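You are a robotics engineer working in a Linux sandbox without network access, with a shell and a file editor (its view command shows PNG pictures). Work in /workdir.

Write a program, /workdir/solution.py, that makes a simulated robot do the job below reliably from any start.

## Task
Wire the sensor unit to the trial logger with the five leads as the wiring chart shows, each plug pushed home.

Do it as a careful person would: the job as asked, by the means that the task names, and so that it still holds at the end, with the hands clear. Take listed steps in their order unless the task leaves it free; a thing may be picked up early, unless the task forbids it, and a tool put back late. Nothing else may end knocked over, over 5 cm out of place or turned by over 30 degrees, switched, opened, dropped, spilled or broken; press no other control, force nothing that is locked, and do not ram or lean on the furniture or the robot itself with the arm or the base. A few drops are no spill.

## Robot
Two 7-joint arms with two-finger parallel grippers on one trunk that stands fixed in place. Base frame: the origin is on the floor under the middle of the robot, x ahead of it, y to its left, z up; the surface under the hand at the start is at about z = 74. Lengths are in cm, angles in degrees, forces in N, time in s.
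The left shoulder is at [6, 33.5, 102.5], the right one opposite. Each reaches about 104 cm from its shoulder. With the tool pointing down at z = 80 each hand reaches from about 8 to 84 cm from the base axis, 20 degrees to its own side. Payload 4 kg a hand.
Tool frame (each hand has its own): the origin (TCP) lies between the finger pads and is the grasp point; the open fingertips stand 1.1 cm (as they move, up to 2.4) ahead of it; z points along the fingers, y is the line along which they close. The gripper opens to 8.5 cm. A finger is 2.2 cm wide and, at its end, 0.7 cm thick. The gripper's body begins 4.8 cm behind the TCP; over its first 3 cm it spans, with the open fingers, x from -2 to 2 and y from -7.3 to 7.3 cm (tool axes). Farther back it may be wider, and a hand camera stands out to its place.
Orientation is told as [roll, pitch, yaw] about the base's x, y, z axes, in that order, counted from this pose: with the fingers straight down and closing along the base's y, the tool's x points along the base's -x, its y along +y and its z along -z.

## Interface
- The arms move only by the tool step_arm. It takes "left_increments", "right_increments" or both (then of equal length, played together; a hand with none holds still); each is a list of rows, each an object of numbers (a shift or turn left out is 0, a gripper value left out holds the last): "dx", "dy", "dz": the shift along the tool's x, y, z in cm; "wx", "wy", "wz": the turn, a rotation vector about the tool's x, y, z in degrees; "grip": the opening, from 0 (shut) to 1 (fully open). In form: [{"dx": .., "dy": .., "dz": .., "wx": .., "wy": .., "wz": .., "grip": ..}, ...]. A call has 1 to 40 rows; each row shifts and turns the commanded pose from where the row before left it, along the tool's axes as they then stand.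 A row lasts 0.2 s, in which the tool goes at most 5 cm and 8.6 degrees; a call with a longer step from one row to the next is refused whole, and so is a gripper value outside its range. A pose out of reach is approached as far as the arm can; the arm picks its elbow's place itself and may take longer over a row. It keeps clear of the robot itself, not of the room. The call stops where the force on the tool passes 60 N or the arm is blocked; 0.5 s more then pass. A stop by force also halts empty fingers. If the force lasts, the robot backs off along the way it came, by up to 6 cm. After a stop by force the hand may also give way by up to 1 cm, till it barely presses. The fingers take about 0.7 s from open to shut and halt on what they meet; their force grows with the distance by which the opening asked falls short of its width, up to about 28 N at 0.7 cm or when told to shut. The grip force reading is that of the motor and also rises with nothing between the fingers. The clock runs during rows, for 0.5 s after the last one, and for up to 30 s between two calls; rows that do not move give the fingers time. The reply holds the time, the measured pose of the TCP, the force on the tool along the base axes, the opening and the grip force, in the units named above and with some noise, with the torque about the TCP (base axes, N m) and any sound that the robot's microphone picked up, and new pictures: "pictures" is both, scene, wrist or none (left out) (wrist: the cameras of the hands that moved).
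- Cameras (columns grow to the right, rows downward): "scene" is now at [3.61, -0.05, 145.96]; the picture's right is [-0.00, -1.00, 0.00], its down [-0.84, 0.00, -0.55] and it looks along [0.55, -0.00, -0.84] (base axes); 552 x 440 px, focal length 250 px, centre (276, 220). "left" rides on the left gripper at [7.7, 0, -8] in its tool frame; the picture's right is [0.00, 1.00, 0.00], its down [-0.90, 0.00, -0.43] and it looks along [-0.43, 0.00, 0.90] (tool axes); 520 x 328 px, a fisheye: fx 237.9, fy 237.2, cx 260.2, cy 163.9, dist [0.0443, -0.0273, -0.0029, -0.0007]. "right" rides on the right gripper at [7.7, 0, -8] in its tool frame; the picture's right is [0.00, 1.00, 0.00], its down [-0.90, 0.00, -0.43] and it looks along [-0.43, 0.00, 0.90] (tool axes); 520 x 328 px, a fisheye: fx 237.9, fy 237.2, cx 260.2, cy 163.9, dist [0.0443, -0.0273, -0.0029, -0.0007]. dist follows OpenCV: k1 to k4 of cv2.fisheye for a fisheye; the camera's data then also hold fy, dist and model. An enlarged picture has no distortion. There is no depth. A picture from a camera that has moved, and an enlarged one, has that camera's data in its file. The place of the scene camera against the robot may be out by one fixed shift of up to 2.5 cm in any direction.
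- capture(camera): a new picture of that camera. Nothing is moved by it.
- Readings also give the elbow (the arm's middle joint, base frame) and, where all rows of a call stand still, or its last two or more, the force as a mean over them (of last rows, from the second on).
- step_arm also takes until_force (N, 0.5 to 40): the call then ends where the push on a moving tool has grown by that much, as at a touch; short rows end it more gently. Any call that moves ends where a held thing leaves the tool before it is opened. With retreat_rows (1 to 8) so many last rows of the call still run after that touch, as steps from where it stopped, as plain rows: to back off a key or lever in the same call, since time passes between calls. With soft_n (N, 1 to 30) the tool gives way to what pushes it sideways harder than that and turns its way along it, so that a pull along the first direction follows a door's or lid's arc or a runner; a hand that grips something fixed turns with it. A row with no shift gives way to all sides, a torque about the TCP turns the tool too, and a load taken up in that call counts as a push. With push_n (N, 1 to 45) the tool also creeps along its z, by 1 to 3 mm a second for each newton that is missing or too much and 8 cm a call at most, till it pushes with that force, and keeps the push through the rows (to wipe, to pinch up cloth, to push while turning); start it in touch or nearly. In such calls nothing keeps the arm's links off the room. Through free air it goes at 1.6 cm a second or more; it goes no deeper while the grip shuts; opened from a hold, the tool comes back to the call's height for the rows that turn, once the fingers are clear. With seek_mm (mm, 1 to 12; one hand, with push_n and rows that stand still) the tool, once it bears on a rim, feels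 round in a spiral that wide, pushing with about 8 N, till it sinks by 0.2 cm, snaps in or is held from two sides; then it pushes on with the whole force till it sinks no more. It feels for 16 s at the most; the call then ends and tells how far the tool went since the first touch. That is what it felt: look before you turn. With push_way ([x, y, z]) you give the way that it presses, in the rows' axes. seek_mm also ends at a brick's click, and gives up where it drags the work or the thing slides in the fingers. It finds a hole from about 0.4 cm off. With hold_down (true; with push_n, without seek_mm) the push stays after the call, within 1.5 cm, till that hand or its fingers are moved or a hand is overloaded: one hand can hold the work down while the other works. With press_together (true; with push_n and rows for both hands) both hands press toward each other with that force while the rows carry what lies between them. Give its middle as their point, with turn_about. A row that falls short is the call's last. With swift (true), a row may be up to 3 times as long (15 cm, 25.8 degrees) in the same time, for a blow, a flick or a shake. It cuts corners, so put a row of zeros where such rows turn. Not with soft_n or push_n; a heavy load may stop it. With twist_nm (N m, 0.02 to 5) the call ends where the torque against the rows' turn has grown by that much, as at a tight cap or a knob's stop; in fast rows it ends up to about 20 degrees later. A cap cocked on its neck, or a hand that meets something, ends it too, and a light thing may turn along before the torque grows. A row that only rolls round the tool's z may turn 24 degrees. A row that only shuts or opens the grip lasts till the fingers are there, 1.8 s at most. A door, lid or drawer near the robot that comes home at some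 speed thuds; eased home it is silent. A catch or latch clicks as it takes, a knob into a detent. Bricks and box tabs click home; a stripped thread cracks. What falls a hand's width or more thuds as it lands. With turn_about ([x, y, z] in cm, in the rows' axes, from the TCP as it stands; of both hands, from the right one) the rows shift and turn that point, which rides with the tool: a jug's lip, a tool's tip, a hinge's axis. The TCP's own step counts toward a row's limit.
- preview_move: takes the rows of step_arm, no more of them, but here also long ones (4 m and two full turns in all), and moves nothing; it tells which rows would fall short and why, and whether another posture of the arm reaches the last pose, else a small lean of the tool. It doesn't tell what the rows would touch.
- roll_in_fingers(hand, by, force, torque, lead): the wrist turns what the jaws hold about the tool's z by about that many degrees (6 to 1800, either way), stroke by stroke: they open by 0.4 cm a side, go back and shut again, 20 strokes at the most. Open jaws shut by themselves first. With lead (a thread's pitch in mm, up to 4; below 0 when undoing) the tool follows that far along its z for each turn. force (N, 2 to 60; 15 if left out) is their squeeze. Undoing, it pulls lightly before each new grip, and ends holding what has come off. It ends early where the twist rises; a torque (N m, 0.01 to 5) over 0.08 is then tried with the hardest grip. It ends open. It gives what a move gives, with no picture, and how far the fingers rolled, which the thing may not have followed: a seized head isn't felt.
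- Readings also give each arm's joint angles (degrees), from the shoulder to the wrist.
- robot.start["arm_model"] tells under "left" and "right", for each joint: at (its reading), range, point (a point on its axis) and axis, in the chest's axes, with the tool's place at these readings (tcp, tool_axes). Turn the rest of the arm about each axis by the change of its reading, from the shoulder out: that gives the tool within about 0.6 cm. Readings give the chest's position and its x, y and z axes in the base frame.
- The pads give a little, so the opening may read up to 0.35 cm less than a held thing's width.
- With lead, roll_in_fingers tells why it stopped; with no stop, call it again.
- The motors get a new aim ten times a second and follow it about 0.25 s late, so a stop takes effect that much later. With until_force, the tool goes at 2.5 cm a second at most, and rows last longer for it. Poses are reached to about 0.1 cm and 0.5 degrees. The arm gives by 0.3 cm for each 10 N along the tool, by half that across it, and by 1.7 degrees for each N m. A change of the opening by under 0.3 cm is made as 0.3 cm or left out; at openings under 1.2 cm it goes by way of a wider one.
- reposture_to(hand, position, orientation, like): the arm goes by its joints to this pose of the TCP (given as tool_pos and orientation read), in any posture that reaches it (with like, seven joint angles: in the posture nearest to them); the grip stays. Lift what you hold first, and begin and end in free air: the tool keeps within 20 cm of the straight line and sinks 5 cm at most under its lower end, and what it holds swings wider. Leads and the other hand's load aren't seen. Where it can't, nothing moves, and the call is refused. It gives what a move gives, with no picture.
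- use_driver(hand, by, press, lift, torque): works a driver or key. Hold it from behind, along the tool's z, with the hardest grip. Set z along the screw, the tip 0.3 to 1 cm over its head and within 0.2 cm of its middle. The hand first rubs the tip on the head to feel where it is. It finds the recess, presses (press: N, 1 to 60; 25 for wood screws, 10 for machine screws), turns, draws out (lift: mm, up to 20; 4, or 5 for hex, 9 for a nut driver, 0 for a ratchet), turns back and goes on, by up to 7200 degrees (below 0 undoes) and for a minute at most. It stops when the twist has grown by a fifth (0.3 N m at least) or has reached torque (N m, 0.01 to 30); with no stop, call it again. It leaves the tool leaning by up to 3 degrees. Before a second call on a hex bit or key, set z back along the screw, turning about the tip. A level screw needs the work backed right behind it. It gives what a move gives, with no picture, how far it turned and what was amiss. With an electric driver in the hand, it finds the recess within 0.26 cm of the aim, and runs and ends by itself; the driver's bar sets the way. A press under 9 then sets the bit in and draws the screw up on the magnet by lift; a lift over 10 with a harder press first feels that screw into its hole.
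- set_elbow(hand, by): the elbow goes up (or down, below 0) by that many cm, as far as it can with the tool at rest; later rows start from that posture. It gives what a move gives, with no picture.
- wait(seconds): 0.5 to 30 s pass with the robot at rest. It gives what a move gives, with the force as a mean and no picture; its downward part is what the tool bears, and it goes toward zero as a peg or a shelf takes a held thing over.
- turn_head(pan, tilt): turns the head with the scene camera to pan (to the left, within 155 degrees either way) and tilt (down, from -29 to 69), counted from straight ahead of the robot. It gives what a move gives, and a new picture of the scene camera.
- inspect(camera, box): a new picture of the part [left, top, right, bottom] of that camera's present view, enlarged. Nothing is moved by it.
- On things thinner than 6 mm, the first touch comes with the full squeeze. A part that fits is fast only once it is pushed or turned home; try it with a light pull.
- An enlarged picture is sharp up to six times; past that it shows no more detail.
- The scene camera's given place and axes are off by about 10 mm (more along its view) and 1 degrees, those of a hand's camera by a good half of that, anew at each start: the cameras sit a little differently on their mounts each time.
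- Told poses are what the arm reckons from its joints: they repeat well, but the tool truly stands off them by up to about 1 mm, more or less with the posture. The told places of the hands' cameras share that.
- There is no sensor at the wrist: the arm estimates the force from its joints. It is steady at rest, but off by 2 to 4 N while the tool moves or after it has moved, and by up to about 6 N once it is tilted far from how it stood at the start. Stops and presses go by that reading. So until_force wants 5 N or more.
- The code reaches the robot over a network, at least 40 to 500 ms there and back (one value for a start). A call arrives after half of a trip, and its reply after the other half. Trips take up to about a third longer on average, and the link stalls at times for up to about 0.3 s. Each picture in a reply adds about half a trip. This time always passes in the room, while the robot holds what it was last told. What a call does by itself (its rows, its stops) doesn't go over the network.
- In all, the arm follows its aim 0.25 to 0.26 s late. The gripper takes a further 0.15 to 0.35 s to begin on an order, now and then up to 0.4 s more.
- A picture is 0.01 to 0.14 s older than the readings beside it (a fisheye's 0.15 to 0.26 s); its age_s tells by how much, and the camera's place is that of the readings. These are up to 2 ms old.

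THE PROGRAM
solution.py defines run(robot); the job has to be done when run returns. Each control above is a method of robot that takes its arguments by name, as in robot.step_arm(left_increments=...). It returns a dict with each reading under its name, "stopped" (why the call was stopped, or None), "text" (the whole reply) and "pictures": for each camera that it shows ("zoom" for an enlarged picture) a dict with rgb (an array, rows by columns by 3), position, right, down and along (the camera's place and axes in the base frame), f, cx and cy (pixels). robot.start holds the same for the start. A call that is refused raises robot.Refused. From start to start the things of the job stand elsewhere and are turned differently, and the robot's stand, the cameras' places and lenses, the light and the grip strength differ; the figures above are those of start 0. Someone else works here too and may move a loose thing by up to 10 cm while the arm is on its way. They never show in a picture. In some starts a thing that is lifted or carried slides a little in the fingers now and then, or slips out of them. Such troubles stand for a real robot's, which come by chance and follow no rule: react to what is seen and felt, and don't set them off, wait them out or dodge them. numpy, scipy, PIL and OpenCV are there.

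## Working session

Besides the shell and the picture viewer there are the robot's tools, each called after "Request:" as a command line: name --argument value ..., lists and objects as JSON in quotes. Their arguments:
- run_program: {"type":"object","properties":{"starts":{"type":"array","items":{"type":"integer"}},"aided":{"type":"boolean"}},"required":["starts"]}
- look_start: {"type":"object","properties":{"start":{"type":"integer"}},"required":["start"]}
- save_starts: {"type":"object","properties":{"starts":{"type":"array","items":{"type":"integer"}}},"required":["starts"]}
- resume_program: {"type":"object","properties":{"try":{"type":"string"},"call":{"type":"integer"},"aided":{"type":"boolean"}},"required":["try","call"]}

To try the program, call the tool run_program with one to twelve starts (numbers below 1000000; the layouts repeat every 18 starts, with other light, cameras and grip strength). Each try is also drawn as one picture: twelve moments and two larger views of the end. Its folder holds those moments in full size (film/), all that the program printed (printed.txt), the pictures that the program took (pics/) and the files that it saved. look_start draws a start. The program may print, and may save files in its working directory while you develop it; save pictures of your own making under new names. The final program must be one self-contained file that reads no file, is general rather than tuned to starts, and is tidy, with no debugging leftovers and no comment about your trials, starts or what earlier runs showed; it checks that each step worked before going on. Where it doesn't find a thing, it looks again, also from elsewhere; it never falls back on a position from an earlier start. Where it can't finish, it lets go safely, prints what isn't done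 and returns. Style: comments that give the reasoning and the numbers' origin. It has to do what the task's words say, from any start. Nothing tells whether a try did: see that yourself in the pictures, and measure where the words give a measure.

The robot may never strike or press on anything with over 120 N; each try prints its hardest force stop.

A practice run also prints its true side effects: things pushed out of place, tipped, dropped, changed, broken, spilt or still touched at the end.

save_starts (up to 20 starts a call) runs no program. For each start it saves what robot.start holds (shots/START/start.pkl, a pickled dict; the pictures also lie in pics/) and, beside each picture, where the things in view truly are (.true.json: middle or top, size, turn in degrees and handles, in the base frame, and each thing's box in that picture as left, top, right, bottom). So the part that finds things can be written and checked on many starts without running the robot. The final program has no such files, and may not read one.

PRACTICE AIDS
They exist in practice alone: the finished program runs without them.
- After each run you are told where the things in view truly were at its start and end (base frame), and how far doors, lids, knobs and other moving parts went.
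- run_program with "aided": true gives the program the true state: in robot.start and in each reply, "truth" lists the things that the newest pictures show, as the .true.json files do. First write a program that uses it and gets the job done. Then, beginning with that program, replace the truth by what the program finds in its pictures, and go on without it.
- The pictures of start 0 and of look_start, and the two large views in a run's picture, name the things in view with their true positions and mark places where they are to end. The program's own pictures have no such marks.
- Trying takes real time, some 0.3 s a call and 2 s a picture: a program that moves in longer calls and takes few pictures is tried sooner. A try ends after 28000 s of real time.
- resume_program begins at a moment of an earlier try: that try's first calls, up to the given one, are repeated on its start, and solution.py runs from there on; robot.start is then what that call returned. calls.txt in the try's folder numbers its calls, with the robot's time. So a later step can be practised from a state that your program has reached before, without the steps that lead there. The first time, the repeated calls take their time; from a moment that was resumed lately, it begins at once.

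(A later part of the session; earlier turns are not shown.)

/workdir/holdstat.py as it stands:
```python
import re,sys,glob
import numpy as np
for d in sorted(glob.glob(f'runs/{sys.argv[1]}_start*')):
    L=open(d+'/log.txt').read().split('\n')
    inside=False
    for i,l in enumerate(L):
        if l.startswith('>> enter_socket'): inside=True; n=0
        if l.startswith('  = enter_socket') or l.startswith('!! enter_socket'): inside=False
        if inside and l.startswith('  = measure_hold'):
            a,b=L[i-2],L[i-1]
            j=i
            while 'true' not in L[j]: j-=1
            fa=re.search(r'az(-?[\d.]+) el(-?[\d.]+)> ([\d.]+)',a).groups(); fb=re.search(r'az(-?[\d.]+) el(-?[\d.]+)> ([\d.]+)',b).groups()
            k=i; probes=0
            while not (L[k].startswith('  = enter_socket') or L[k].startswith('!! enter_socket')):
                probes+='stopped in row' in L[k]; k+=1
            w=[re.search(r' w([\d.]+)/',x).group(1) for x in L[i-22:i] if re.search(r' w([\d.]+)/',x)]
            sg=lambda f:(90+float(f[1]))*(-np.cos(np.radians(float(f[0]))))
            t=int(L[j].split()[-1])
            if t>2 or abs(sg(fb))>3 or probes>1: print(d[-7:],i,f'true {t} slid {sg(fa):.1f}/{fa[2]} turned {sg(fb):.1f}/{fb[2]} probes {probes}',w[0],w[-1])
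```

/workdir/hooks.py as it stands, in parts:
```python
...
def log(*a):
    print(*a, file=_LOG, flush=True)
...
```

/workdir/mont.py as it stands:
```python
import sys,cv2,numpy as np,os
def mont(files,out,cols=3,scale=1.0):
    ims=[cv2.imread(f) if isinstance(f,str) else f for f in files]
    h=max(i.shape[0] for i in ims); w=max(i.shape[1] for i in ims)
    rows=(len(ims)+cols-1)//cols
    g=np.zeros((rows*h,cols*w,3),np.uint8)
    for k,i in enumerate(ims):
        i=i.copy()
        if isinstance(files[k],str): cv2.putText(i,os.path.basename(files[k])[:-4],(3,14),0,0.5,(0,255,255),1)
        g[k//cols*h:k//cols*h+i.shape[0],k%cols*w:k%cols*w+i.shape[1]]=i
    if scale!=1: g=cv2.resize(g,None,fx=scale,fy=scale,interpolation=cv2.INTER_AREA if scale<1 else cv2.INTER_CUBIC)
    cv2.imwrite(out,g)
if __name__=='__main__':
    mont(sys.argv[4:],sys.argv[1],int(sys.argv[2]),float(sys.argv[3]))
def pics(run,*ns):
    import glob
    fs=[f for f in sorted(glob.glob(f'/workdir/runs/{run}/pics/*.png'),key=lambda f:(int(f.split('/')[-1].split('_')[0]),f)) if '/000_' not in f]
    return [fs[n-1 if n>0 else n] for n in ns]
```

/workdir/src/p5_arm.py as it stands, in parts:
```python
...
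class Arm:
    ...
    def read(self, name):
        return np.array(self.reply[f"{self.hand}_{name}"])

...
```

```bash
cd /workdir && cat > show.sh <<'EOF'
#!/bin/bash
# show.sh run a b : compact log
sed -n "$2,$3p" runs/$1/log.txt | grep -v "${4:-@@@}" | sed -E -e 's/stops so far[^|]*\|?//; s/ q\[[^]]*\]//; s/stopped in row ([0-9]+).*/STOP \1/; s/^ +//; s/ t[0-9]+\.[0-9] / /' | cut -c1-130
EOF
chmod +x show.sh; ./show.sh 024_start30 96 165 "solve_s\|refine"; echo ....; ./show.sh 024_start30 1112 1245 "true \[5[67]\.\|solve_s\|refine\|fit_plug"
```

```text
>> enter_socket [right <white [0.09, -0.05, 2.64] az-2.1 el40.6> 1 -196.01]
>> sight_box [right 1]
#62 capture right pic21
= follow_box [<box [56.62, 1.57, 78.94] -106.0> 0.85]
= sight_box .
#63 step r [54.75,2.33,86.75] o-49.1,-15.7 F[1.4,-0.2,-0.9] w1.4/28.9 
true [56.6, 1.7, 83.9] tilt 3
#65 inspect right pic22
= fit_plug [<white [56.59, 1.69, 85.09] az-156.5 el-87.1> 0.93]
= fit_plug [<white [56.78, 1.64, 85.11] az-117.1 el-88.1> 0.90]
= measure_hold <white [0.04, -0.08, 2.57] az-1.9 el38.7>
#66 step r [54.76,2.36,85.72] o-51.5,-15.5 F[1.5,2.5,0.4] w1.4/28.8 
true [56.7, 1.7, 83.0] tilt 2
#67 step r [54.79,2.34,85.03] o-51.8,-16.4 F[2.5,1.3,0.0] w1.4/29.1 STOP 6
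true [56.7, 1.7, 82.3] tilt 1
#68 step r [54.8,2.33,86.29] o-51.4,-15.7 F[1.7,1.1,0.2] w1.4/28.9 
true [56.7, 1.7, 83.6] tilt 2
#69 step r [54.77,2.4,86.52] o-51.5,-16.2 F[2.8,0.5,-0.6] w1.4/29.3 
true [56.7, 1.8, 83.8] tilt 2
#71 inspect right pic23
= fit_plug [<white [56.64, 1.77, 84.89] az-150.3 el-87.8> 0.93]
= fit_plug [<white [56.92, 1.7, 84.93] az-28.7 el-82.7> 0.97]
= measure_hold <white [-0.16, -0.06, 2.75] az-2.0 el45.6>
#72 step r [54.63,2.37,86.03] o-44.1,-16.4 F[2.2,0.2,0.5] w1.4/28.7 
true [56.2, 1.9, 83.1] tilt 7
#73 step r [54.7,2.41,85.3] o-44.8,-15.9 F[1.8,-0.9,1.5] w1.4/28.7 STOP 6
true [56.2, 1.9, 82.4] tilt 9
#74 step r [54.66,2.3,86.47] o-44.5,-15.8 F[2.3,-0.2,-1.0] w1.4/28.5 
true [56.2, 1.8, 83.5] tilt 9
#75 step r [54.66,2.49,86.83] o-44.5,-16.3 F[1.6,-0.1,-1.1] w1.4/28.9 
true [56.2, 2.0, 83.9] tilt 9
#77 inspect right pic24
= fit_plug [<white [56.6, 1.82, 84.99] az-116.1 el-89.2> 0.81]
= fit_plug [<white [56.49, 1.86, 84.99] az172.1 el-82.2> 0.95]
= measure_hold <white [-0.08, -0.08, 2.67] az-1.6 el37.7>
#78 step r [54.28,2.47,85.66] o-52.0,-15.7 F[3.4,0.1,0.2] w1.4/28.6 
true [56.1, 1.9, 82.9] tilt 2
#79 step r [54.38,2.47,84.98] o-52.4,-16.5 F[4.6,0.0,1.5] w1.4/28.5 STOP 6
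true [56.4, 1.8, 82.3] tilt 3
#80 step r [54.36,2.48,86.27] o-52.4,-16.1 F[3.7,-0.1,-1.1] w1.4/28.7 
true [56.4, 1.9, 83.6] tilt 3
#81 step r [54.56,2.4,86.45] o-52.1,-15.8 F[1.7,0.2,0.1] w1.4/28.0 
true [56.6, 1.8, 83.8] tilt 3
#83 inspect right pic25
= fit_plug [<white [56.55, 1.76, 84.85] az-145.4 el-87.8> 0.97]
= fit_plug [<white [56.63, 1.74, 84.88] az-47.1 el-86.7> 0.97]
= measure_hold <white [-0.13, -0.05, 2.7] az-1.6 el40.7>
#84 step r [54.89,2.3,85.85] o-49.5,-16.0 F[2.0,-0.4,-0.7] w1.4/29.1 
true [56.8, 1.7, 83.0] tilt 1
#85 step r [54.91,2.37,85.1] o-49.5,-15.9 F[1.7,0.0,0.0] w1.4/28.2 STOP 5
true [56.8, 1.8, 82.3] tilt 2
#86 step r [54.9,2.3,86.28] o-49.0,-15.7 F[3.9,1.4,-0.9] w1.4/28.8 
true [56.7, 1.7, 83.5] tilt 2
#87 step r [54.66,2.36,86.57] o-49.5,-16.3 F[3.3,0.1,-0.3] w1.4/29.0 
true [56.5, 1.8, 83.8] tilt 2
#89 inspect right pic26
= fit_plug [<white [56.68, 1.68, 84.88] az-127.9 el-88.7> 0.93]
= fit_plug [<white [56.66, 1.69, 84.88] az-121.7 el-88.6> 0.95]
= measure_hold <white [-0.09, -0.08, 2.7] az-1.8 el40.1>
....
#468 step l [57.06,9.95,85.98] o-39.1,-16.4 F[1.9,0.7,0.6] w1.4/28.3 
true [58.8, 9.4, 83.0] tilt 1
#469 step l [57.14,9.95,84.27] o-39.4,-15.9 F[2.5,0.9,4.0] w1.4/28.1 STOP 8
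true [58.9, 9.4, 81.3] tilt 2
= enter_socket 1.10
>> push [left 1.90 -196.09]
#470 step l [57.1,9.93,81.95] o-41.4,-16.0 F[3.4,0.6,24.5] w1.4/29.1 heard: snap
true [58.8, 9.4, 79.6] tilt 1
#471 step l [57.13,9.92,82.12] o-39.5,-16.1 F[3.9,-0.6,2.6] w1.4/29.1 
true [58.8, 9.4, 79.7] tilt 1
#472 step l [56.94,10.0,81.9] o-39.1,-16.0 F[2.3,-0.4,1.3] w2.28/0.0 
true [58.8, 9.4, 79.7] tilt 1
#473 step l [53.92,10.92,85.82] o-39.2,-16.0 F[1.8,-1.2,2.2] w2.28/0.1 
true [58.8, 9.4, 79.7] tilt 1
= push True
>> see_home [left blue 1 -196.09 True]
#475 inspect left pic115
= measure_rise 0.32
>> rake [left [58.78,9.42,78.84] -196.09 1.20 -1.50]
#476 step l [56.98,9.88,85.31] o-39.0,-16.4 F[1.2,-0.9,0.5] w2.28/0.1 
true [58.8, 9.4, 79.7] tilt 1
#477 step l [57.15,9.95,81.5] o-39.3,-16.0 F[1.4,0.5,4.9] w2.28/0.8 
true [58.8, 9.4, 79.7] tilt 1
#478 step l [59.0,9.23,81.39] o-38.6,-16.4 F[-1.3,0.5,3.6] w2.28/0.1 STOP 6
true [58.8, 9.4, 79.7] tilt 1
#479 step l [59.07,9.37,85.24] o-39.3,-16.1 F[1.3,-0.1,2.0] w2.28/0.0 
true [58.8, 9.4, 79.7] tilt 1
#480 step l [58.17,9.51,85.18] o-39.1,-16.4 F[2.8,-0.6,1.5] w2.28/0.1 
true [58.8, 9.4, 79.7] tilt 1
#481 step l [58.17,9.54,85.18] o-39.1,-16.4 F[2.7,-0.6,1.2] w0.68/24.9 
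true [58.8, 9.4, 79.7] tilt 1
>> push [left 1.62 -196.09]
#482 step l [58.32,9.58,84.64] o-41.8,-16.1 F[-4.6,3.9,45.7] w0.76/9.1 
true [58.9, 9.4, 79.6] tilt 3
#483 step l [58.32,9.56,84.88] o-39.0,-16.1 F[-1.3,1.3,5.0] w0.76/9.5 
true [58.8, 9.4, 79.7] tilt 2
#484 step l [58.31,9.54,84.88] o-39.0,-16.1 F[1.3,-1.5,1.7] w2.2/0.0 
true [58.8, 9.4, 79.7] tilt 1
#485 step l [55.4,10.37,88.58] o-39.0,-16.1 F[1.4,-0.7,1.7] w2.2/0.0 
true [58.8, 9.4, 79.7] tilt 1
= push False
#487 inspect left pic116
= measure_rise 0.39
>> rake [left [58.78,9.42,78.84] -196.09 -0.50 2.20]
#488 step l [58.65,9.41,85.36] o-39.0,-16.1 F[2.1,0.3,1.5] w2.2/0.0 
true [58.8, 9.4, 79.7] tilt 1
#489 step l [58.7,9.45,81.49] o-39.0,-16.1 F[0.9,0.7,3.4] w2.16/0.1 
true [58.8, 9.4, 79.7] tilt 1
#490 step l [56.17,10.26,81.38] o-39.4,-15.7 F[3.5,-1.8,4.2] w2.2/0.1 
true [58.8, 9.4, 79.7] tilt 1
#491 step l [56.07,10.17,85.33] o-39.2,-15.7 F[1.6,-0.8,0.0] w2.2/0.0 
true [58.8, 9.4, 79.7] tilt 1
#492 step l [58.15,9.61,85.18] o-39.0,-16.6 F[1.3,0.0,1.4] w2.2/0.0 
true [58.8, 9.4, 79.7] tilt 1
#493 step l [58.15,9.64,85.2] o-39.0,-16.6 F[1.4,-0.1,1.1] w0.68/25.2 
true [58.8, 9.4, 79.8] tilt 1
>> push [left 1.69 -196.09]
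#494 step l [58.3,9.58,84.65] o-41.8,-15.9 F[-5.7,4.4,48.5] w0.76/8.7 
true [58.9, 9.4, 79.6] tilt 3
#495 step l [58.33,9.6,84.89] o-38.9,-16.1 F[-1.1,1.3,2.4] w0.76/9.0 
true [58.8, 9.4, 79.7] tilt 2
#496 step l [58.53,9.5,84.88] o-38.9,-16.1 F[1.7,-0.2,2.3] w2.16/0.1 
true [58.8, 9.4, 79.7] tilt 1
#497 step l [55.47,10.43,88.71] o-39.1,-15.8 F[2.6,-0.8,1.3] w2.16/0.0 
true [58.8, 9.4, 79.7] tilt 1
= push False
#499 inspect left pic117
= measure_rise 0.41
>> rake [left [58.78,9.42,78.84] -196.09 1.20 -1.50]
#500 step l [57.04,9.99,85.29] o-38.9,-16.1 F[0.9,-0.2,2.7] w2.16/0.1 
true [58.8, 9.4, 79.7] tilt 1
#501 step l [57.04,9.87,81.37] o-38.9,-16.2 F[0.6,-2.1,2.5] w2.16/0.5 
true [58.8, 9.4, 79.7] tilt 1
#502 step l [59.24,9.21,81.37] o-38.9,-16.6 F[-4.5,0.3,2.4] w2.2/0.0 
true [58.8, 9.4, 79.7] tilt 1
#503 step l [59.6,9.23,85.47] o-39.2,-15.8 F[2.8,-0.2,0.7] w2.16/0.2 
true [58.8, 9.4, 79.7] tilt 1
#504 step l [58.18,9.58,85.24] o-39.5,-16.4 F[2.3,-0.3,0.6] w2.16/0.0 
true [58.8, 9.4, 79.7] tilt 1
#505 step l [58.19,9.58,85.22] o-39.5,-16.4 F[2.3,-0.3,0.5] w0.68/25.1 
true [58.8, 9.4, 79.7] tilt 0
>> push [left 1.71 -196.09]
#506 step l [58.18,9.57,84.5] o-41.7,-16.4 F[-0.6,-0.5,5.4] w0.76/9.2  STOP 3
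true [58.8, 9.4, 79.4] tilt 1
#507 step l [58.17,9.58,84.5] o-41.7,-16.3 F[1.5,-1.0,2.5] w2.2/0.1 
true [58.8, 9.4, 79.4] tilt 1
#508 step l [55.01,10.52,88.15] o-41.8,-16.3 F[2.4,-2.7,1.3] w2.2/0.0 
true [58.8, 9.4, 79.4] tilt 1
= push False
#510 inspect left pic118
= measure_rise 0.02
>> leave_socket [left <blue [-0.2, -0.05, 2.61] az0.2 el51.5> 1 [-196.09 7 20]]
#511 step l [50.44,11.9,93.42] o-18.5,-16.0 F[1.7,1.2,0.8] w2.2/0.0 
```

Request:
run_program --starts '[1801,2704,3606,4508,5409,6310,7211,8113,9015,9916,10817,11705]'

```text
start 1801: the program ran to its end; ended at 788 s after 433 calls; force stops 0; side effects: none; picture: runs/025_start1801/film.png
truly, at the start (base frame, cm): red lead middle [36.3, -16.6, 74.3]; red plug middle [36.3, 8.3, 74.7], turned 179.0 degrees; red plug middle [36.3, -41.5, 74.7], turned 0.0 degrees; blue lead middle [46.5, -7.6, 74.3]; blue plug middle [45.8, 16.2, 74.7], turned 17.0 degrees; blue plug middle [47.3, -31.1, 74.7], turned -157.0 degrees; yellow lead middle [26.7, -13.4, 74.3]; yellow plug middle [28.0, 11.4, 74.7], turned 177.0 degrees; yellow plug middle [25.5, -38.3, 74.7], turned -2.0 degrees; green lead middle [45.2, 1.2, 74.4]; green plug middle [42.0, 25.9, 74.7], turned -173.0 degrees; green plug middle [48.5, -23.4, 74.7], turned 8.0 degrees; white lead middle [33.3, -5.8, 74.3]; white plug middle [32.7, 18.9, 74.7], turned 3.0 degrees; white plug middle [27.4, -29.5, 74.8], turned 136.0 degrees; sensor unit middle [56.0, 8.2, 76.4], turned -97.0 degrees
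truly, at the end (base frame, cm): red lead middle [62.4, 1.3, 87.9]; red plug middle [57.0, 16.2, 79.4], turned -68.0 degrees; red plug middle [57.4, -13.2, 79.4], turned 179.0 degrees; blue lead middle [55.7, 0.8, 83.4]; blue plug middle [56.5, 12.2, 79.4], turned -130.0 degrees; blue plug middle [57.5, -9.2, 79.4], turned 172.0 degrees; yellow lead middle [60.6, -4.7, 88.2]; yellow plug middle [57.0, -21.2, 79.4], turned -173.0 degrees; green lead middle [59.9, -10.3, 89.7]; green plug middle [55.5, 4.3, 79.4], turned -9.0 degrees; green plug middle [56.9, -25.2, 79.4], turned 174.0 degrees; white lead middle [63.0, -9.9, 88.1]; white plug middle [55.0, 0.3, 79.4], turned 2.0 degrees; white plug middle [57.2, -17.2, 79.4], turned 112.0 degrees

start 2704: the program ran to its end; ended at 698 s after 426 calls; force stops 0; side effects: none; picture: runs/025_start2704/film.png
truly, at the start (base frame, cm): red lead middle [47.8, -1.4, 74.4]; red plug middle [52.8, 22.9, 74.7], turned 168.0 degrees; red plug middle [44.2, -25.9, 74.7], turned -8.0 degrees; blue lead middle [59.3, 12.9, 74.3]; blue plug middle [59.3, 37.8, 74.7], turned 179.0 degrees; blue plug middle [59.3, -12.0, 74.7], turned 0.0 degrees; yellow lead middle [40.7, 7.2, 74.3]; yellow plug middle [41.5, 32.1, 74.7], turned 178.0 degrees; yellow plug middle [39.9, -17.7, 74.7], turned -1.0 degrees; green lead middle [53.3, 9.2, 74.3]; green plug middle [55.6, 33.8, 74.7], turned -6.0 degrees; green plug middle [49.8, -15.3, 74.7], turned 175.0 degrees; white lead middle [50.1, 1.6, 74.4]; white plug middle [45.7, 26.1, 74.7], turned -173.0 degrees; white plug middle [56.1, -22.5, 74.7], turned 19.0 degrees; trial logger middle [69.9, -2.6, 76.4], turned -92.0 degrees
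truly, at the end (base frame, cm): red lead middle [75.1, 16.5, 87.7]; red plug middle [69.2, 30.2, 79.4], turned 54.0 degrees; red plug middle [70.0, 1.4, 79.4], turned 172.0 degrees; blue lead middle [70.9, 19.6, 85.1]; blue plug middle [69.5, 26.2, 79.4], turned 53.0 degrees; blue plug middle [70.2, 5.4, 79.4], turned 173.0 degrees; yellow lead middle [75.0, 9.7, 87.1]; yellow plug middle [69.9, 22.3, 79.4], turned 33.0 degrees; yellow plug middle [69.7, -6.6, 79.4], turned -173.0 degrees; green lead middle [74.5, 2.9, 87.0]; green plug middle [70.2, 18.3, 79.4], turned 8.0 degrees; green plug middle [69.6, -10.6, 79.4], turned 128.0 degrees; white lead middle [74.6, 11.0, 87.6]; white plug middle [70.6, 14.3, 79.4], turned 17.0 degrees; white plug middle [69.9, -2.6, 79.4], turned -170.0 degrees

start 3606: the program ran to its end; ended at 765 s after 465 calls; force stops 0; side effects: none; picture: runs/025_start3606/film.png
truly, at the start (base frame, cm): red lead middle [44.9, -5.0, 74.3]; red plug middle [45.5, 19.7, 74.7], turned 0.0 degrees; red plug middle [43.1, -29.7, 74.7], turned 178.0 degrees; blue lead middle [56.0, -2.2, 74.3]; blue plug middle [55.2, 22.7, 74.7], turned -179.0 degrees; blue plug middle [56.9, -27.0, 74.7], turned 2.0 degrees; yellow lead middle [36.8, 6.1, 74.3]; yellow plug middle [37.2, 30.9, 74.7], turned 179.0 degrees; yellow plug middle [36.5, -18.8, 74.7], turned 0.0 degrees; green lead middle [61.6, 15.5, 74.3]; green plug middle [65.0, 40.2, 74.7], turned 169.0 degrees; green plug middle [58.1, -9.1, 74.7], turned -6.0 degrees; white lead middle [45.3, 6.3, 74.3]; white plug middle [41.3, 30.8, 74.7], turned -173.0 degrees; white plug middle [48.3, -18.4, 74.7], turned 1.0 degrees; trial logger middle [67.2,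 -6.8, 76.4], turned -89.0 degrees
truly, at the end (base frame, cm): red lead middle [70.0, 13.2, 89.1]; red plug middle [65.1, 26.2, 79.4], turned 45.0 degrees; red plug middle [67.1, -2.8, 79.4], turned -174.0 degrees; blue lead middle [67.7, 8.7, 82.3]; blue plug middle [65.1, 22.2, 79.4], turned -129.0 degrees; blue plug middle [67.0, 1.1, 79.4], turned -172.0 degrees; yellow lead middle [71.1, 3.5, 88.7]; yellow plug middle [65.1, 18.2, 79.4], turned -6.0 degrees; yellow plug middle [67.3, -10.8, 79.4], turned 162.0 degrees; green lead middle [65.9, 2.8, 84.1]; green plug middle [65.1, 14.2, 79.4], turned -1.0 degrees; green plug middle [67.4, -14.8, 79.4], turned 45.0 degrees; white lead middle [73.0, 2.0, 88.7]; white plug middle [65.1, 10.2, 79.4], turned -8.0 degrees; white plug middle [67.2, -6.8, 79.4], turned 178.0 degrees

start 4508: the program ran to its end; ended at 967 s after 483 calls; force stops 0; side effects: none; picture: runs/025_start4508/film.png
truly, at the start (base frame, cm): red lead middle [46.1, -6.6, 74.3]; red plug middle [42.3, 18.0, 74.7], turned 1.0 degrees; red plug middle [49.2, -31.4, 74.7], turned -173.0 degrees; blue lead middle [58.1, -1.5, 74.2]; blue plug middle [54.6, 23.2, 74.7], turned -172.0 degrees; blue plug middle [61.8, -26.1, 75.0], turned 53.0 degrees; yellow lead middle [31.9, 2.7, 74.3]; yellow plug middle [31.2, 27.6, 74.7], turned -179.0 degrees; yellow plug middle [32.6, -22.2, 74.7], turned 2.0 degrees; green lead middle [50.3, 14.2, 74.3]; green plug middle [48.3, 39.0, 74.7], turned -176.0 degrees; green plug middle [52.4, -10.7, 74.7], turned 5.0 degrees; white lead middle [43.5, 13.9, 74.3]; white plug middle [43.5, 38.8, 74.7], turned 180.0 degrees; white plug middle [43.5, -11.0, 74.7], turned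 0.0 degrees; trial logger middle [62.7, -9.5, 76.5], turned -92.0 degrees
truly, at the end (base frame, cm): red lead middle [68.2, 9.5, 87.1]; red plug middle [62.6, 24.4, 79.4], turned -4.0 degrees; red plug middle [62.9, -5.6, 79.4], turned 172.0 degrees; blue lead middle [64.7, 6.8, 84.2]; blue plug middle [62.7, 20.4, 79.4], turned -83.0 degrees; blue plug middle [63.0, -1.5, 79.4], turned 171.0 degrees; yellow lead middle [68.0, 0.6, 86.8]; yellow plug middle [62.7, 16.4, 79.4], turned -8.0 degrees; yellow plug middle [62.6, -13.5, 79.4], turned 132.0 degrees; green lead middle [63.0, 0.1, 83.3]; green plug middle [62.4, -17.5, 79.4], turned -100.0 degrees; white lead middle [69.0, 2.3, 84.9]; white plug middle [62.9, 8.4, 79.4], turned -6.0 degrees; white plug middle [62.7, -9.5, 79.4], turned -103.0 degrees

start 5409: the program ran to its end; ended at 972 s after 469 calls; force stops 0; side effects: none; picture: runs/025_start5409/film.png
truly, at the start (base frame, cm): red lead middle [45.7, -0.6, 74.3]; red plug middle [38.9, 22.9, 74.7], turned 22.0 degrees; red plug middle [46.2, -25.3, 74.7], turned 176.0 degrees; blue lead middle [50.6, 10.9, 74.3]; blue plug middle [51.9, 35.7, 74.7], turned 177.0 degrees; blue plug middle [49.4, -14.0, 74.7], turned -2.0 degrees; yellow lead middle [32.4, 19.6, 74.4]; yellow plug middle [40.2, 42.8, 74.7], turned -16.0 degrees; yellow plug middle [31.2, -3.9, 74.7], turned -166.0 degrees; green lead middle [44.0, 11.4, 74.4]; green plug middle [45.0, 36.1, 74.7], turned 2.0 degrees; green plug middle [43.3, -13.2, 74.7], turned 179.0 degrees; white lead middle [35.1, 14.5, 74.3]; white plug middle [34.7, 39.2, 74.7], turned -10.0 degrees; white plug middle [35.7, -10.4, 74.7], turned 180.0 degrees; sensor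 unit middle [60.6, 21.3, 76.4], turned -91.0 degrees
truly, at the end (base frame, cm): red lead middle [62.1, 14.3, 85.4]; red plug middle [60.8, 29.3, 79.4], turned -27.0 degrees; red plug middle [60.3, -0.4, 79.4], turned 169.0 degrees; blue lead middle [64.8, 15.8, 90.9]; blue plug middle [60.7, 25.3, 79.4], turned 55.0 degrees; blue plug middle [60.9, 3.6, 79.4], turned 165.0 degrees; yellow lead middle [64.3, 5.4, 88.5]; yellow plug middle [60.6, 21.3, 79.4], turned 27.0 degrees; yellow plug middle [58.9, -8.3, 79.4], turned 122.0 degrees; green lead middle [63.6, 2.3, 89.2]; green plug middle [60.5, 17.3, 79.4], turned -2.0 degrees; green plug middle [58.2, -12.2, 79.4], turned 161.0 degrees; white lead middle [67.0, 3.0, 87.6]; white plug middle [60.4, 13.3, 79.4], turned 19.0 degrees; white plug middle [59.6, -4.3, 79.4], turned 130.0 degrees

start 6310: the program ran to its end; ended at 722 s after 434 calls; force stops 0; side effects: none; picture: runs/025_start6310/film.png
truly, at the start (base frame, cm): red lead middle [53.6, -12.0, 74.4]; red plug middle [46.9, 11.8, 74.7], turned 12.0 degrees; red plug middle [57.1, -36.6, 74.7], turned -175.0 degrees; blue lead middle [51.1, -10.1, 74.3]; blue plug middle [57.2, 13.7, 74.7], turned 169.0 degrees; blue plug middle [47.9, -33.8, 74.7], turned 8.0 degrees; yellow lead middle [36.0, -10.7, 74.3]; yellow plug middle [34.4, 14.1, 74.7], turned -177.0 degrees; yellow plug middle [37.6, -35.6, 74.7], turned 4.0 degrees; green lead middle [50.0, 2.2, 74.5]; green plug middle [54.3, 26.3, 74.7], turned -5.0 degrees; green plug middle [51.4, -21.3, 74.7], turned -148.0 degrees; white lead middle [44.1, 5.8, 74.3]; white plug middle [44.1, 30.7, 74.7], turned 180.0 degrees; white plug middle [44.3, -19.1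, 74.7], turned 1.0 degrees; sensor unit middle [69.2, 12.4, 76.4], turned -106.0 degrees
truly, at the end (base frame, cm): red lead middle [68.2, 2.9, 83.3]; red plug middle [71.4, 20.1, 79.4], turned 175.0 degrees; red plug middle [68.4, -9.0, 79.4], turned 167.0 degrees; blue lead middle [69.6, 5.1, 86.0]; blue plug middle [70.3, 16.3, 79.4], turned -62.0 degrees; blue plug middle [68.7, -5.0, 79.4], turned 173.0 degrees; yellow lead middle [73.3, -1.9, 88.6]; yellow plug middle [69.2, 12.4, 79.4], turned 17.0 degrees; yellow plug middle [67.9, -17.0, 79.4], turned -174.0 degrees; green lead middle [72.1, -6.8, 89.1]; green plug middle [68.1, 8.6, 79.4], turned -17.0 degrees; green plug middle [67.7, -21.0, 79.4], turned 152.0 degrees; white lead middle [74.5, -2.6, 88.1]; white plug middle [67.0, 4.8, 79.4], turned -19.0 degrees; white plug middle [68.2, -13.0, 79.4], turned 170.0 degrees

start 7211: the program ran to its end; ended at 826 s after 438 calls; force stops 0; side effects: none; picture: runs/025_start7211/film.png
truly, at the start (base frame, cm): red lead middle [42.1, -5.2, 74.3]; red plug middle [36.1, 18.6, 74.7], turned -167.0 degrees; red plug middle [41.4, -29.6, 74.7], turned -14.0 degrees; blue lead middle [47.0, 9.8, 74.3]; blue plug middle [46.5, 34.7, 74.7], turned -179.0 degrees; blue plug middle [47.6, -15.1, 74.7], turned 2.0 degrees; yellow lead middle [30.8, 8.3, 74.3]; yellow plug middle [35.6, 32.2, 74.7], turned 177.0 degrees; yellow plug middle [25.3, -15.5, 74.7], turned -4.0 degrees; green lead middle [41.1, 3.5, 74.4]; green plug middle [39.8, 26.7, 74.7], turned 26.0 degrees; green plug middle [38.1, -20.6, 74.7], turned -176.0 degrees; white lead middle [29.7, 6.7, 74.4]; white plug middle [30.6, 31.0, 74.7], turned 158.0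 degrees; white plug middle [29.4, -17.9, 74.7], turned -13.0 degrees; sensor unit middle [55.6, 17.6, 76.4], turned -97.0 degrees
truly, at the end (base frame, cm): red lead middle [56.5, 10.8, 83.2]; red plug middle [56.5, 25.6, 79.4], turned -55.0 degrees; red plug middle [56.1, -2.8, 79.4], turned -175.0 degrees; blue lead middle [58.1, 7.7, 86.0]; blue plug middle [56.0, 21.6, 79.4], turned -9.0 degrees; blue plug middle [55.8, 1.1, 79.4], turned 128.0 degrees; yellow lead middle [61.0, 2.8, 88.8]; yellow plug middle [55.6, 17.7, 79.4], turned -4.0 degrees; yellow plug middle [56.8, -10.8, 79.4], turned 147.0 degrees; green lead middle [60.8, -0.5, 89.1]; green plug middle [55.1, 13.7, 79.4], turned -3.0 degrees; green plug middle [57.1, -14.8, 79.4], turned 166.0 degrees; white lead middle [62.8, 2.0, 87.8]; white plug middle [54.6, 9.7, 79.4], turned -17.0 degrees; white plug middle [56.5, -6.8, 79.4], turned -166.0 degrees

start 8113: the program ran to its end; ended at 783 s after 453 calls; force stops 1, the hardest at 60 N; side effects: none; picture: runs/025_start8113/film.png
truly, at the start (base frame, cm): red lead middle [47.1, 0.1, 74.3]; red plug middle [45.1, 24.9, 74.7], turned -176.0 degrees; red plug middle [49.1, -24.7, 74.7], turned 5.0 degrees; blue lead middle [56.2, 9.2, 74.3]; blue plug middle [55.7, 34.2, 74.7], turned 1.0 degrees; blue plug middle [55.8, -15.7, 74.7], turned 178.0 degrees; yellow lead middle [35.0, 16.5, 74.3]; yellow plug middle [34.6, 41.4, 74.7], turned -180.0 degrees; yellow plug middle [35.5, -8.3, 74.7], turned 1.0 degrees; green lead middle [54.6, 0.2, 74.3]; green plug middle [49.9, 24.6, 74.7], turned -169.0 degrees; green plug middle [59.5, -24.2, 74.7], turned 12.0 degrees; white lead middle [40.4, 16.7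, 74.3]; white plug middle [40.5, 41.5, 74.7], turned 179.0 degrees; white plug middle [40.3, -8.2, 74.7], turned 0.0 degrees; sensor unit middle [65.8, 22.6, 76.4], turned -84.0 degrees
truly, at the end (base frame, cm): red lead middle [69.7, 17.2, 88.2]; red plug middle [65.0, 30.6, 79.4], turned 34.0 degrees; red plug middle [65.0, 1.5, 79.4], turned -176.0 degrees; blue lead middle [71.6, 14.1, 86.1]; blue plug middle [65.4, 26.6, 79.4], turned 46.0 degrees; blue plug middle [65.0, 5.5, 79.4], turned 173.0 degrees; yellow lead middle [71.1, 8.6, 86.6]; yellow plug middle [65.9, 22.6, 79.4], turned -5.0 degrees; yellow plug middle [65.0, -6.5, 79.4], turned -162.0 degrees; green lead middle [71.1, 3.4, 87.3]; green plug middle [66.3, 18.6, 79.4], turned 3.0 degrees; green plug middle [65.0, -10.5, 79.4], turned 131.0 degrees; white lead middle [73.3, 4.4, 85.8]; white plug middle [66.7, 14.7, 79.4], turned 0.0 degrees; white plug middle [65.0, -2.5, 79.4], turned 155.0 degrees

start 9015: the program ran to its end; ended at 875 s after 538 calls; force stops 0; side effects: none; picture: runs/025_start9015/film.png
truly, at the start (base frame, cm): red lead middle [43.4, -16.3, 74.3]; red plug middle [42.8, 8.5, 74.7], turned -179.0 degrees; red plug middle [44.0, -41.2, 74.7], turned 2.0 degrees; blue lead middle [59.0, -14.7, 74.3]; blue plug middle [53.8, 9.7, 74.7], turned 13.0 degrees; blue plug middle [63.9, -39.1, 74.7], turned -170.0 degrees; yellow lead middle [29.9, -5.7, 74.3]; yellow plug middle [30.3, 19.2, 74.7], turned 179.0 degrees; yellow plug middle [29.5, -30.6, 74.7], turned 1.0 degrees; green lead middle [39.5, -14.8, 74.3]; green plug middle [40.7, 10.1, 74.7], turned 174.0 degrees; green plug middle [39.4, -39.7, 74.7], turned 0.0 degrees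; white lead middle [37.0, 0.4, 74.3]; white plug middle [37.3, 25.2, 74.7], turned 177.0 degrees; white plug middle [30.3, -23.1, 74.8], turned 20.0 degrees; sensor unit middle [62.8, 6.9, 76.4], turned -89.0 degrees
truly, at the end (base frame, cm): red lead middle [64.4, -1.7, 88.2]; red plug middle [62.7, 14.9, 79.4], turned -145.0 degrees; red plug middle [59.2, -14.4, 79.4], turned -171.0 degrees; blue lead middle [59.9, -3.5, 82.5]; blue plug middle [62.7, 10.9, 79.4], turned 156.0 degrees; blue plug middle [59.0, -10.4, 79.4], turned 178.0 degrees; yellow lead middle [66.3, -8.5, 88.0]; yellow plug middle [62.8, 6.9, 79.4], turned -1.0 degrees; yellow plug middle [59.6, -22.4, 79.4], turned 141.0 degrees; green lead middle [66.0, -11.0, 88.7]; green plug middle [62.9, 2.9, 79.4], turned 28.0 degrees; green plug middle [59.8, -26.4, 79.4], turned -173.0 degrees; white lead middle [68.3, -12.4, 86.8]; white plug middle [63.0, -1.1, 79.4], turned -1.0 degrees; white plug middle [59.4, -18.4, 79.4], turned 138.0 degrees

start 9916: the program ran to its end; ended at 912 s after 466 calls; force stops 0; side effects: none; picture: runs/025_start9916/film.png
truly, at the start (base frame, cm): red lead middle [46.7, -4.5, 74.3]; red plug middle [44.2, 20.3, 74.7], turned -175.0 degrees; red plug middle [49.3, -29.2, 74.7], turned 6.0 degrees; blue lead middle [55.6, 5.4, 74.3]; blue plug middle [56.7, 30.3, 74.7], turned 177.0 degrees; blue plug middle [54.6, -19.5, 74.7], turned -2.0 degrees; yellow lead middle [34.2, 7.3, 74.3]; yellow plug middle [34.4, 32.2, 74.7], turned 179.0 degrees; yellow plug middle [34.0, -17.6, 74.7], turned 0.0 degrees; green lead middle [50.4, 6.5, 74.3]; green plug middle [50.8, 31.4, 74.7], turned 179.0 degrees; green plug middle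 [50.1, -18.4, 74.7], turned 0.0 degrees; white lead middle [38.7, -0.1, 74.3]; white plug middle [39.7, 24.8, 74.7], turned 177.0 degrees; white plug middle [37.8, -25.0, 74.7], turned -2.0 degrees; sensor unit middle [65.7, 17.1, 76.4], turned -85.0 degrees
truly, at the end (base frame, cm): red lead middle [68.1, 12.7, 86.6]; red plug middle [65.1, 25.1, 79.4], turned 44.0 degrees; red plug middle [64.7, -4.7, 79.4], turned -165.0 degrees; blue lead middle [66.3, 14.5, 84.2]; blue plug middle [65.4, 21.1, 79.4], turned 35.0 degrees; blue plug middle [63.8, -0.8, 79.4], turned -169.0 degrees; yellow lead middle [71.8, 1.8, 86.0]; yellow plug middle [65.7, 17.1, 79.4], turned -3.0 degrees; yellow plug middle [66.4, -12.5, 79.4], turned -176.0 degrees; green lead middle [71.6, -1.5, 87.5]; green plug middle [66.0, 13.1, 79.4], turned 1.0 degrees; green plug middle [67.3, -16.4, 79.4], turned 142.0 degrees; white lead middle [72.7, 2.8, 87.7]; white plug middle [66.4, 9.1, 79.4], turned 31.0 degrees; white plug middle [65.6, -8.6, 79.4], turned -171.0 degrees

start 10817: the program ran to its end; ended at 947 s after 475 calls; force stops 0; side effects: none; picture: runs/025_start10817/film.png
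truly, at the start (base frame, cm): red lead middle [46.3, -2.2, 74.3]; red plug middle [47.0, 22.7, 74.7], turned 178.0 degrees; red plug middle [45.6, -27.0, 74.7], turned -1.0 degrees; blue lead middle [55.3, -5.4, 74.3]; blue plug middle [54.3, 19.5, 74.7], turned -178.0 degrees; blue plug middle [56.4, -30.3, 74.7], turned 3.0 degrees; yellow lead middle [35.2, -6.3, 74.3]; yellow plug middle [35.2, 18.6, 74.7], turned 180.0 degrees; yellow plug middle [35.3, -31.2, 74.7], turned 1.0 degrees; green lead middle [48.7, -11.6, 74.3]; green plug middle [48.2, 13.3, 74.7], turned -179.0 degrees; green plug middle [49.3, -36.5, 74.7], turned 2.0 degrees; white lead middle [40.2, -8.1, 74.3]; white plug middle [40.8, 16.8, 74.7], turned 178.0 degrees; white plug middle [39.6, -33.0, 74.7], turned -1.0 degrees; trial logger middle [65.0, -17.5, 76.4], turned -90.0 degrees
truly, at the end (base frame, cm): red lead middle [69.8, 1.0, 86.7]; red plug middle [62.8, 15.7, 79.4], turned 2.0 degrees; red plug middle [65.0, -13.5, 79.4], turned 152.0 degrees; blue lead middle [63.1, 0.4, 83.5]; blue plug middle [62.9, 11.7, 79.4], turned -118.0 degrees; blue plug middle [65.0, -9.5, 79.4], turned -171.0 degrees; yellow lead middle [69.9, -7.0, 86.1]; yellow plug middle [63.0, 7.7, 79.4], turned -8.0 degrees; yellow plug middle [65.0, -21.5, 79.4], turned -166.0 degrees; green lead middle [68.7, -9.4, 88.4]; green plug middle [63.0, 3.7, 79.4], turned 38.0 degrees; green plug middle [65.0, -25.5, 79.4], turned 178.0 degrees; white lead middle [71.4, -10.2, 86.4]; white plug middle [63.1, -0.3, 79.4], turned -1.0 degrees; white plug middle [65.0, -17.5, 79.4], turned 134.0 degrees

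start 11705: the program ran to its end; ended at 932 s after 484 calls; force stops 0; side effects: none; picture: runs/025_start11705/film.png
truly, at the start (base frame, cm): red lead middle [36.1, 11.9, 74.3]; red plug middle [34.8, 36.7, 74.7], turned 4.0 degrees; red plug middle [36.1, -13.0, 74.7], turned 5.0 degrees; blue lead middle [45.0, 14.1, 74.3]; blue plug middle [44.5, 39.0, 74.7], turned -179.0 degrees; blue plug middle [45.5, -10.8, 74.7], turned 2.0 degrees; yellow lead middle [26.6, 3.1, 74.3]; yellow plug middle [27.1, 28.0, 74.7], turned 178.0 degrees; yellow plug middle [26.1, -21.8, 74.7], turned -1.0 degrees; green lead middle [48.3, 5.0, 74.3]; green plug middle [47.5, 29.9, 74.7], turned -179.0 degrees; green plug middle [49.1, -19.9, 74.7], turned 2.0 degrees; white lead middle [34.0, 0.7, 74.3]; white plug middle [34.2, 25.5, 74.7], turned 179.0 degrees; white plug middle [33.9, -24.2, 74.7], turned 0.0 degrees; trial logger middle [56.4, -2.8, 76.4], turned -88.0 degrees
truly, at the end (base frame, cm): red lead middle [61.2, 16.3, 88.0]; red plug middle [56.7, 31.1, 79.4], turned 45.0 degrees; red plug middle [56.2, 1.2, 79.4], turned -175.0 degrees; blue lead middle [62.0, 14.6, 87.1]; blue plug middle [56.4, 27.1, 79.4], turned 9.0 degrees; blue plug middle [56.1, 5.2, 79.4], turned 125.0 degrees; yellow lead middle [61.0, 9.8, 87.7]; yellow plug middle [56.0, 23.2, 79.4], turned 22.0 degrees; yellow plug middle [56.5, -6.8, 79.4], turned -166.0 degrees; green lead middle [59.9, 5.7, 89.0]; green plug middle [55.7, 19.2, 79.4], turned 22.0 degrees; green plug middle [56.6, -10.7, 79.4], turned -169.0 degrees; white lead middle [62.8, 8.8, 87.4]; white plug middle [55.3, 15.2, 79.4], turned -15.0 degrees; white plug middle [56.4,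 -2.8, 79.4], turned -174.0 degrees; sensor unit middle [56.0, 23.2, 76.4], turned -95.0 degrees
```

```bash
cd /workdir && cat > s.sh <<'EOF'
#!/bin/bash
python3 summ.py $1 | sed -E 's/(red|blue|yellow|green|white)([01][LR][0-9]+)c[0-9]+@[0-9]+/\1\2/g; s/(red|blue|yellow|green|white)([01][LR])/\U\1\E\2/g; s/(R)ED|(B)LUE|(Y)ELLOW|(G)REEN|(W)HITE/\1\2\3\4\5/g; s/ r-?0\.[12][0-9]//g; s/SHIFT-(.)[a-z]*/sh-\1/g; s/^[0-9]+_start//' | cut -c1-${2:-420} | grep .
cat runs/$1_*/printed.txt | sort | uniq -c
EOF
chmod +x s.sh; ./s.sh 025; python3 holdstat.py 025 | awk '$10>1'; ls runs/025_start1801/film | tr '\n' ' '; grep -n "passed its limit" runs/025_*/log.txt | cut -c1-120
python3 - <<'EOF'
from mont import mont
import glob
fs=[]
for r in ('025_start1801','025_start4508'):
    f=[f for f in sorted(glob.glob(f'/workdir/runs/{r}/pics/*.png'),key=lambda f:(int(f.split('/')[-1].split('_')[0]),f))]
    fs+=f[-2:]
mont(fs,'/tmp/a.png',2,0.9)
EOF
```

```text
10817 t=943 Y0L50 sh-y@138 Y1R50 W0L50 W1R50 R0L50 sh-r@418 R1L50 sh-g@514 G1R60 G0R50 sh-b@687 sh-b@716 B1R50 B0R50 
11705 t=929 Y1R50 sh-y@138 Y0R50 W1R50 sh-w@303 W0R50 R1R40 R0R50 sh-b@529 B0R50 B1L50 sh-g@689 sh-g@718 G1R50 G0R50 
1801 t=786 W0L50 W1R50 Y1L60 Y0R50 R1R60 R0R50 sh-g@470 G0L50 G1L50 sh-b@625 B1R40 B0R50 
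2704 t=696 Y1R50 sh-y@140 Y0L40 R1R50 R0L40 W1R50 W0L40 G0L50 G1L50 sh-b@602 sh-b@631 B1L50 B0L40 
3606 t=763 sh-g@74 TIP_BOX@86 Y0L50 sh-y@191 Y1L50 W0L50 W1L40 R1R50 R0L40 sh-b@536 B1R50 B0R50 sh-g@691 G0L40 G1L40 
4508 t=962 sh-b@74 TIP_BOX@86 Y0L60 Y1L50 R1R50 R0R50 W0L50 W1L40 sh-g@507 G0L50 G1L50 sh-b@661 sh-b@690 B1R50 nosnap r0.31 RAKE@764 B0R50 
5409 t=968 Y0R60 sh-y@142 Y1L50 W0R60 W1L50 G0L60 sh-g@436 G1L40 R1R50 R0R50 sh-b@654 sh-b@683 B1L50 B0R40 
6310 t=720 Y1R50 Y0R50 W0L50 W1L50 G0L50 G1L40 R1R50 R0R50 sh-b@582 sh-b@611 B1R50 B0L50 REVISIT@761 
7211 t=823 W0R50 W1L50 nosnap RAKE@195 Y0L60 Y1L50 G0R40 G1L40 R1R50 R0R50 sh-b@612 B0R40 B1L50 
8113 t=782 Y0L60 sh-y@137 Y1L50 W0L50 W1L50 R1R50 R0R50 sh-b@490 sh-b@520 B1L50 B0L40 sh-g@672 G0L50 G1L40 
9015 t=874 sh-b@75 TIP_BOX@87 sh-b@128 TIP_BOX@140 W0L50 W1R50 Y0L50 sh-y@407 Y1L50 G1R60 sh-g@567 G0R50 R1R60 R0R50 B1R50 B0R50 r-0.59 REVISIT@908 r-0.53 r-0.39 REVISIT@952 
9916 t=908 Y0L50 sh-y@137 Y1L50 W1R50 sh-w@299 W0R50 R1R50 R0R50 G0L50 G1L50 sh-b@648 B1R50 B0L50 REVISIT@797 r-0.43 REVISIT@843 
00_0s.png 01_23s.png 02_59s.png 03_86s.png 04_126s.png 05_182s.png 06_233s.png 07_328s.png 08_412s.png 09_515s.png 10_721s.png 11_788s.png runs/025_start8113/log.txt:274:   #153 step t284.2 l [64.9,14.46,81.3] o-41.4,6.8 F[1.2,-1.0,-0.9] w1.39/39.7 q[21,45,-1Traceback (most recent call last):
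  File "/workdir/holdstat.py", line 12, in <module>
    while 'true' not in L[j]: j-=1
                        ~^^^
IndexError: list index out of range
```

View /tmp/a.png

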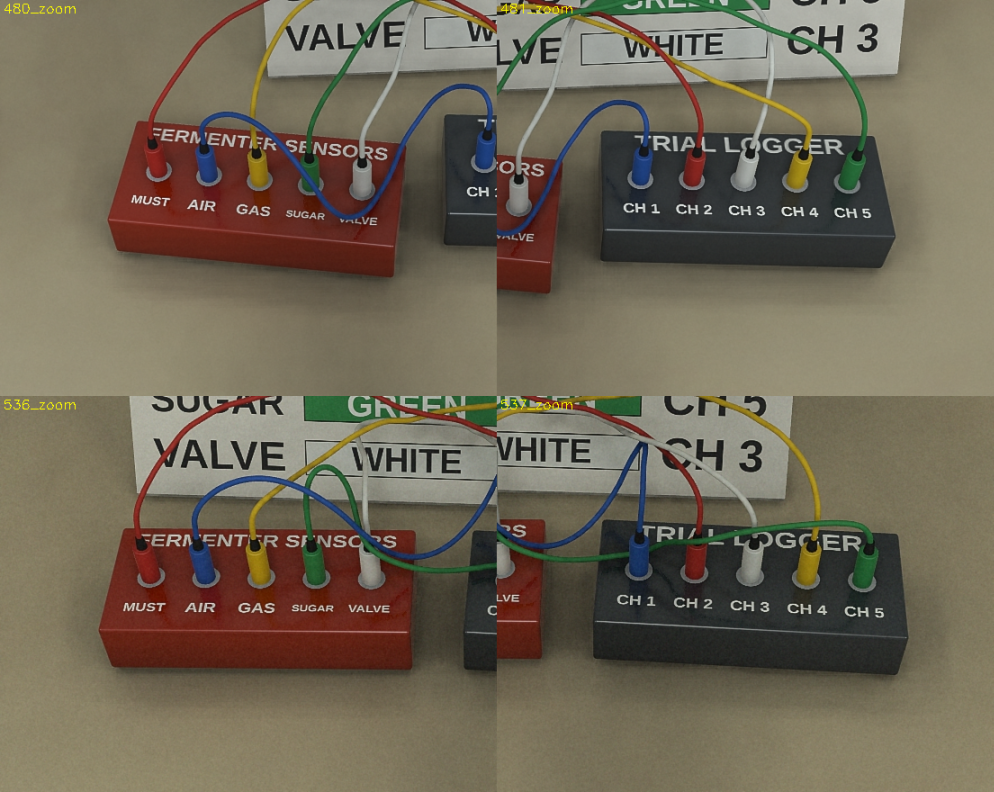

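```bash
cd /workdir && ./show.sh 025_start8113 266 284 "solve_s\|refine"; cat > probes.py <<'EOF'
import sys,glob,collections,re
c=collections.Counter(); F=[]
for d in sorted(glob.glob(f'runs/{sys.argv[1]}_start*')):
    L=open(d+'/log.txt').read().split('\n')
    for i,l in enumerate(L):
        if l.startswith('>> enter_socket'): n=0
        if l.startswith('  = measure_hold'): n=n+1 if 'n' in dir() else 0
        if l.startswith(('  = enter_socket','!! enter_socket')):
            c[n]+=1
            if n>2: print(d,i,n)
        if l.startswith('>> push'):
            F.append(60 if 'passed' in L[i+1] else float(re.search(r'F\[\S+,(\S+)\]',L[i+1])[1]))
import numpy as np
print(c, np.percentile(F,[0,10,50,90,97,100]))
EOF
python3 probes.py 025; python3 probes.py 024
```

```text
= fit_plug [<white [66.77, 14.97, 84.85] az-129.8 el-87.7> 0.94]
= measure_hold <white [-0.35, 0.1, 2.42] az-2.5 el50.9>
#151 step l [64.97,14.49,85.68] o-39.2,6.5 F[1.6,-1.9,-1.2] w1.39/39.7 
#152 step l [65.0,14.53,84.19] o-39.5,6.5 F[2.0,-0.9,0.7] w1.39/39.7 STOP 8
= enter_socket 0.87
>> push [left 2.13 -173.39]
#153 step l [64.9,14.46,81.3] o-41.4,6.8 F[1.2,-1.0,-0.9] w1.39/39.7 heard: snap |  STOP 3
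#154 step l [64.89,14.46,81.29] o-41.4,6.8 F[0.6,-1.1,-1.0] w2.24/0.0 
#155 step l [61.55,14.07,85.04] o-41.4,6.8 F[1.5,-1.4,0.1] w2.24/0.0 
= push True
>> see_home [left white 0 -173.39 True]
#157 inspect left pic43
= fit_plug [<white [66.77, 14.74, 80.41] az176.9 el-89.4> 0.93]
= measure_rise -0.00
>> leave_socket [left <white [-0.25, 0.02, 2.53] az-1.6 el50.5> 0 [-173.39 7 20]]
#158 step l [58.0,13.76,93.26] o-19.7,6.5 F[1.0,-1.4,-0.2] w2.24/0.1 
>> rest [left]
runs/025_start10817 598 3
runs/025_start9015 316 5
Counter({1: 117, 3: 1, 2: 1, 5: 1}) [13.5   19.2   23.1   27.49  30.796 60.   ]
runs/024_start30 170 5
Counter({1: 118, 2: 1, 5: 1}) [11.2   17.56  22.8   28.18  32.014 60.   ]
```

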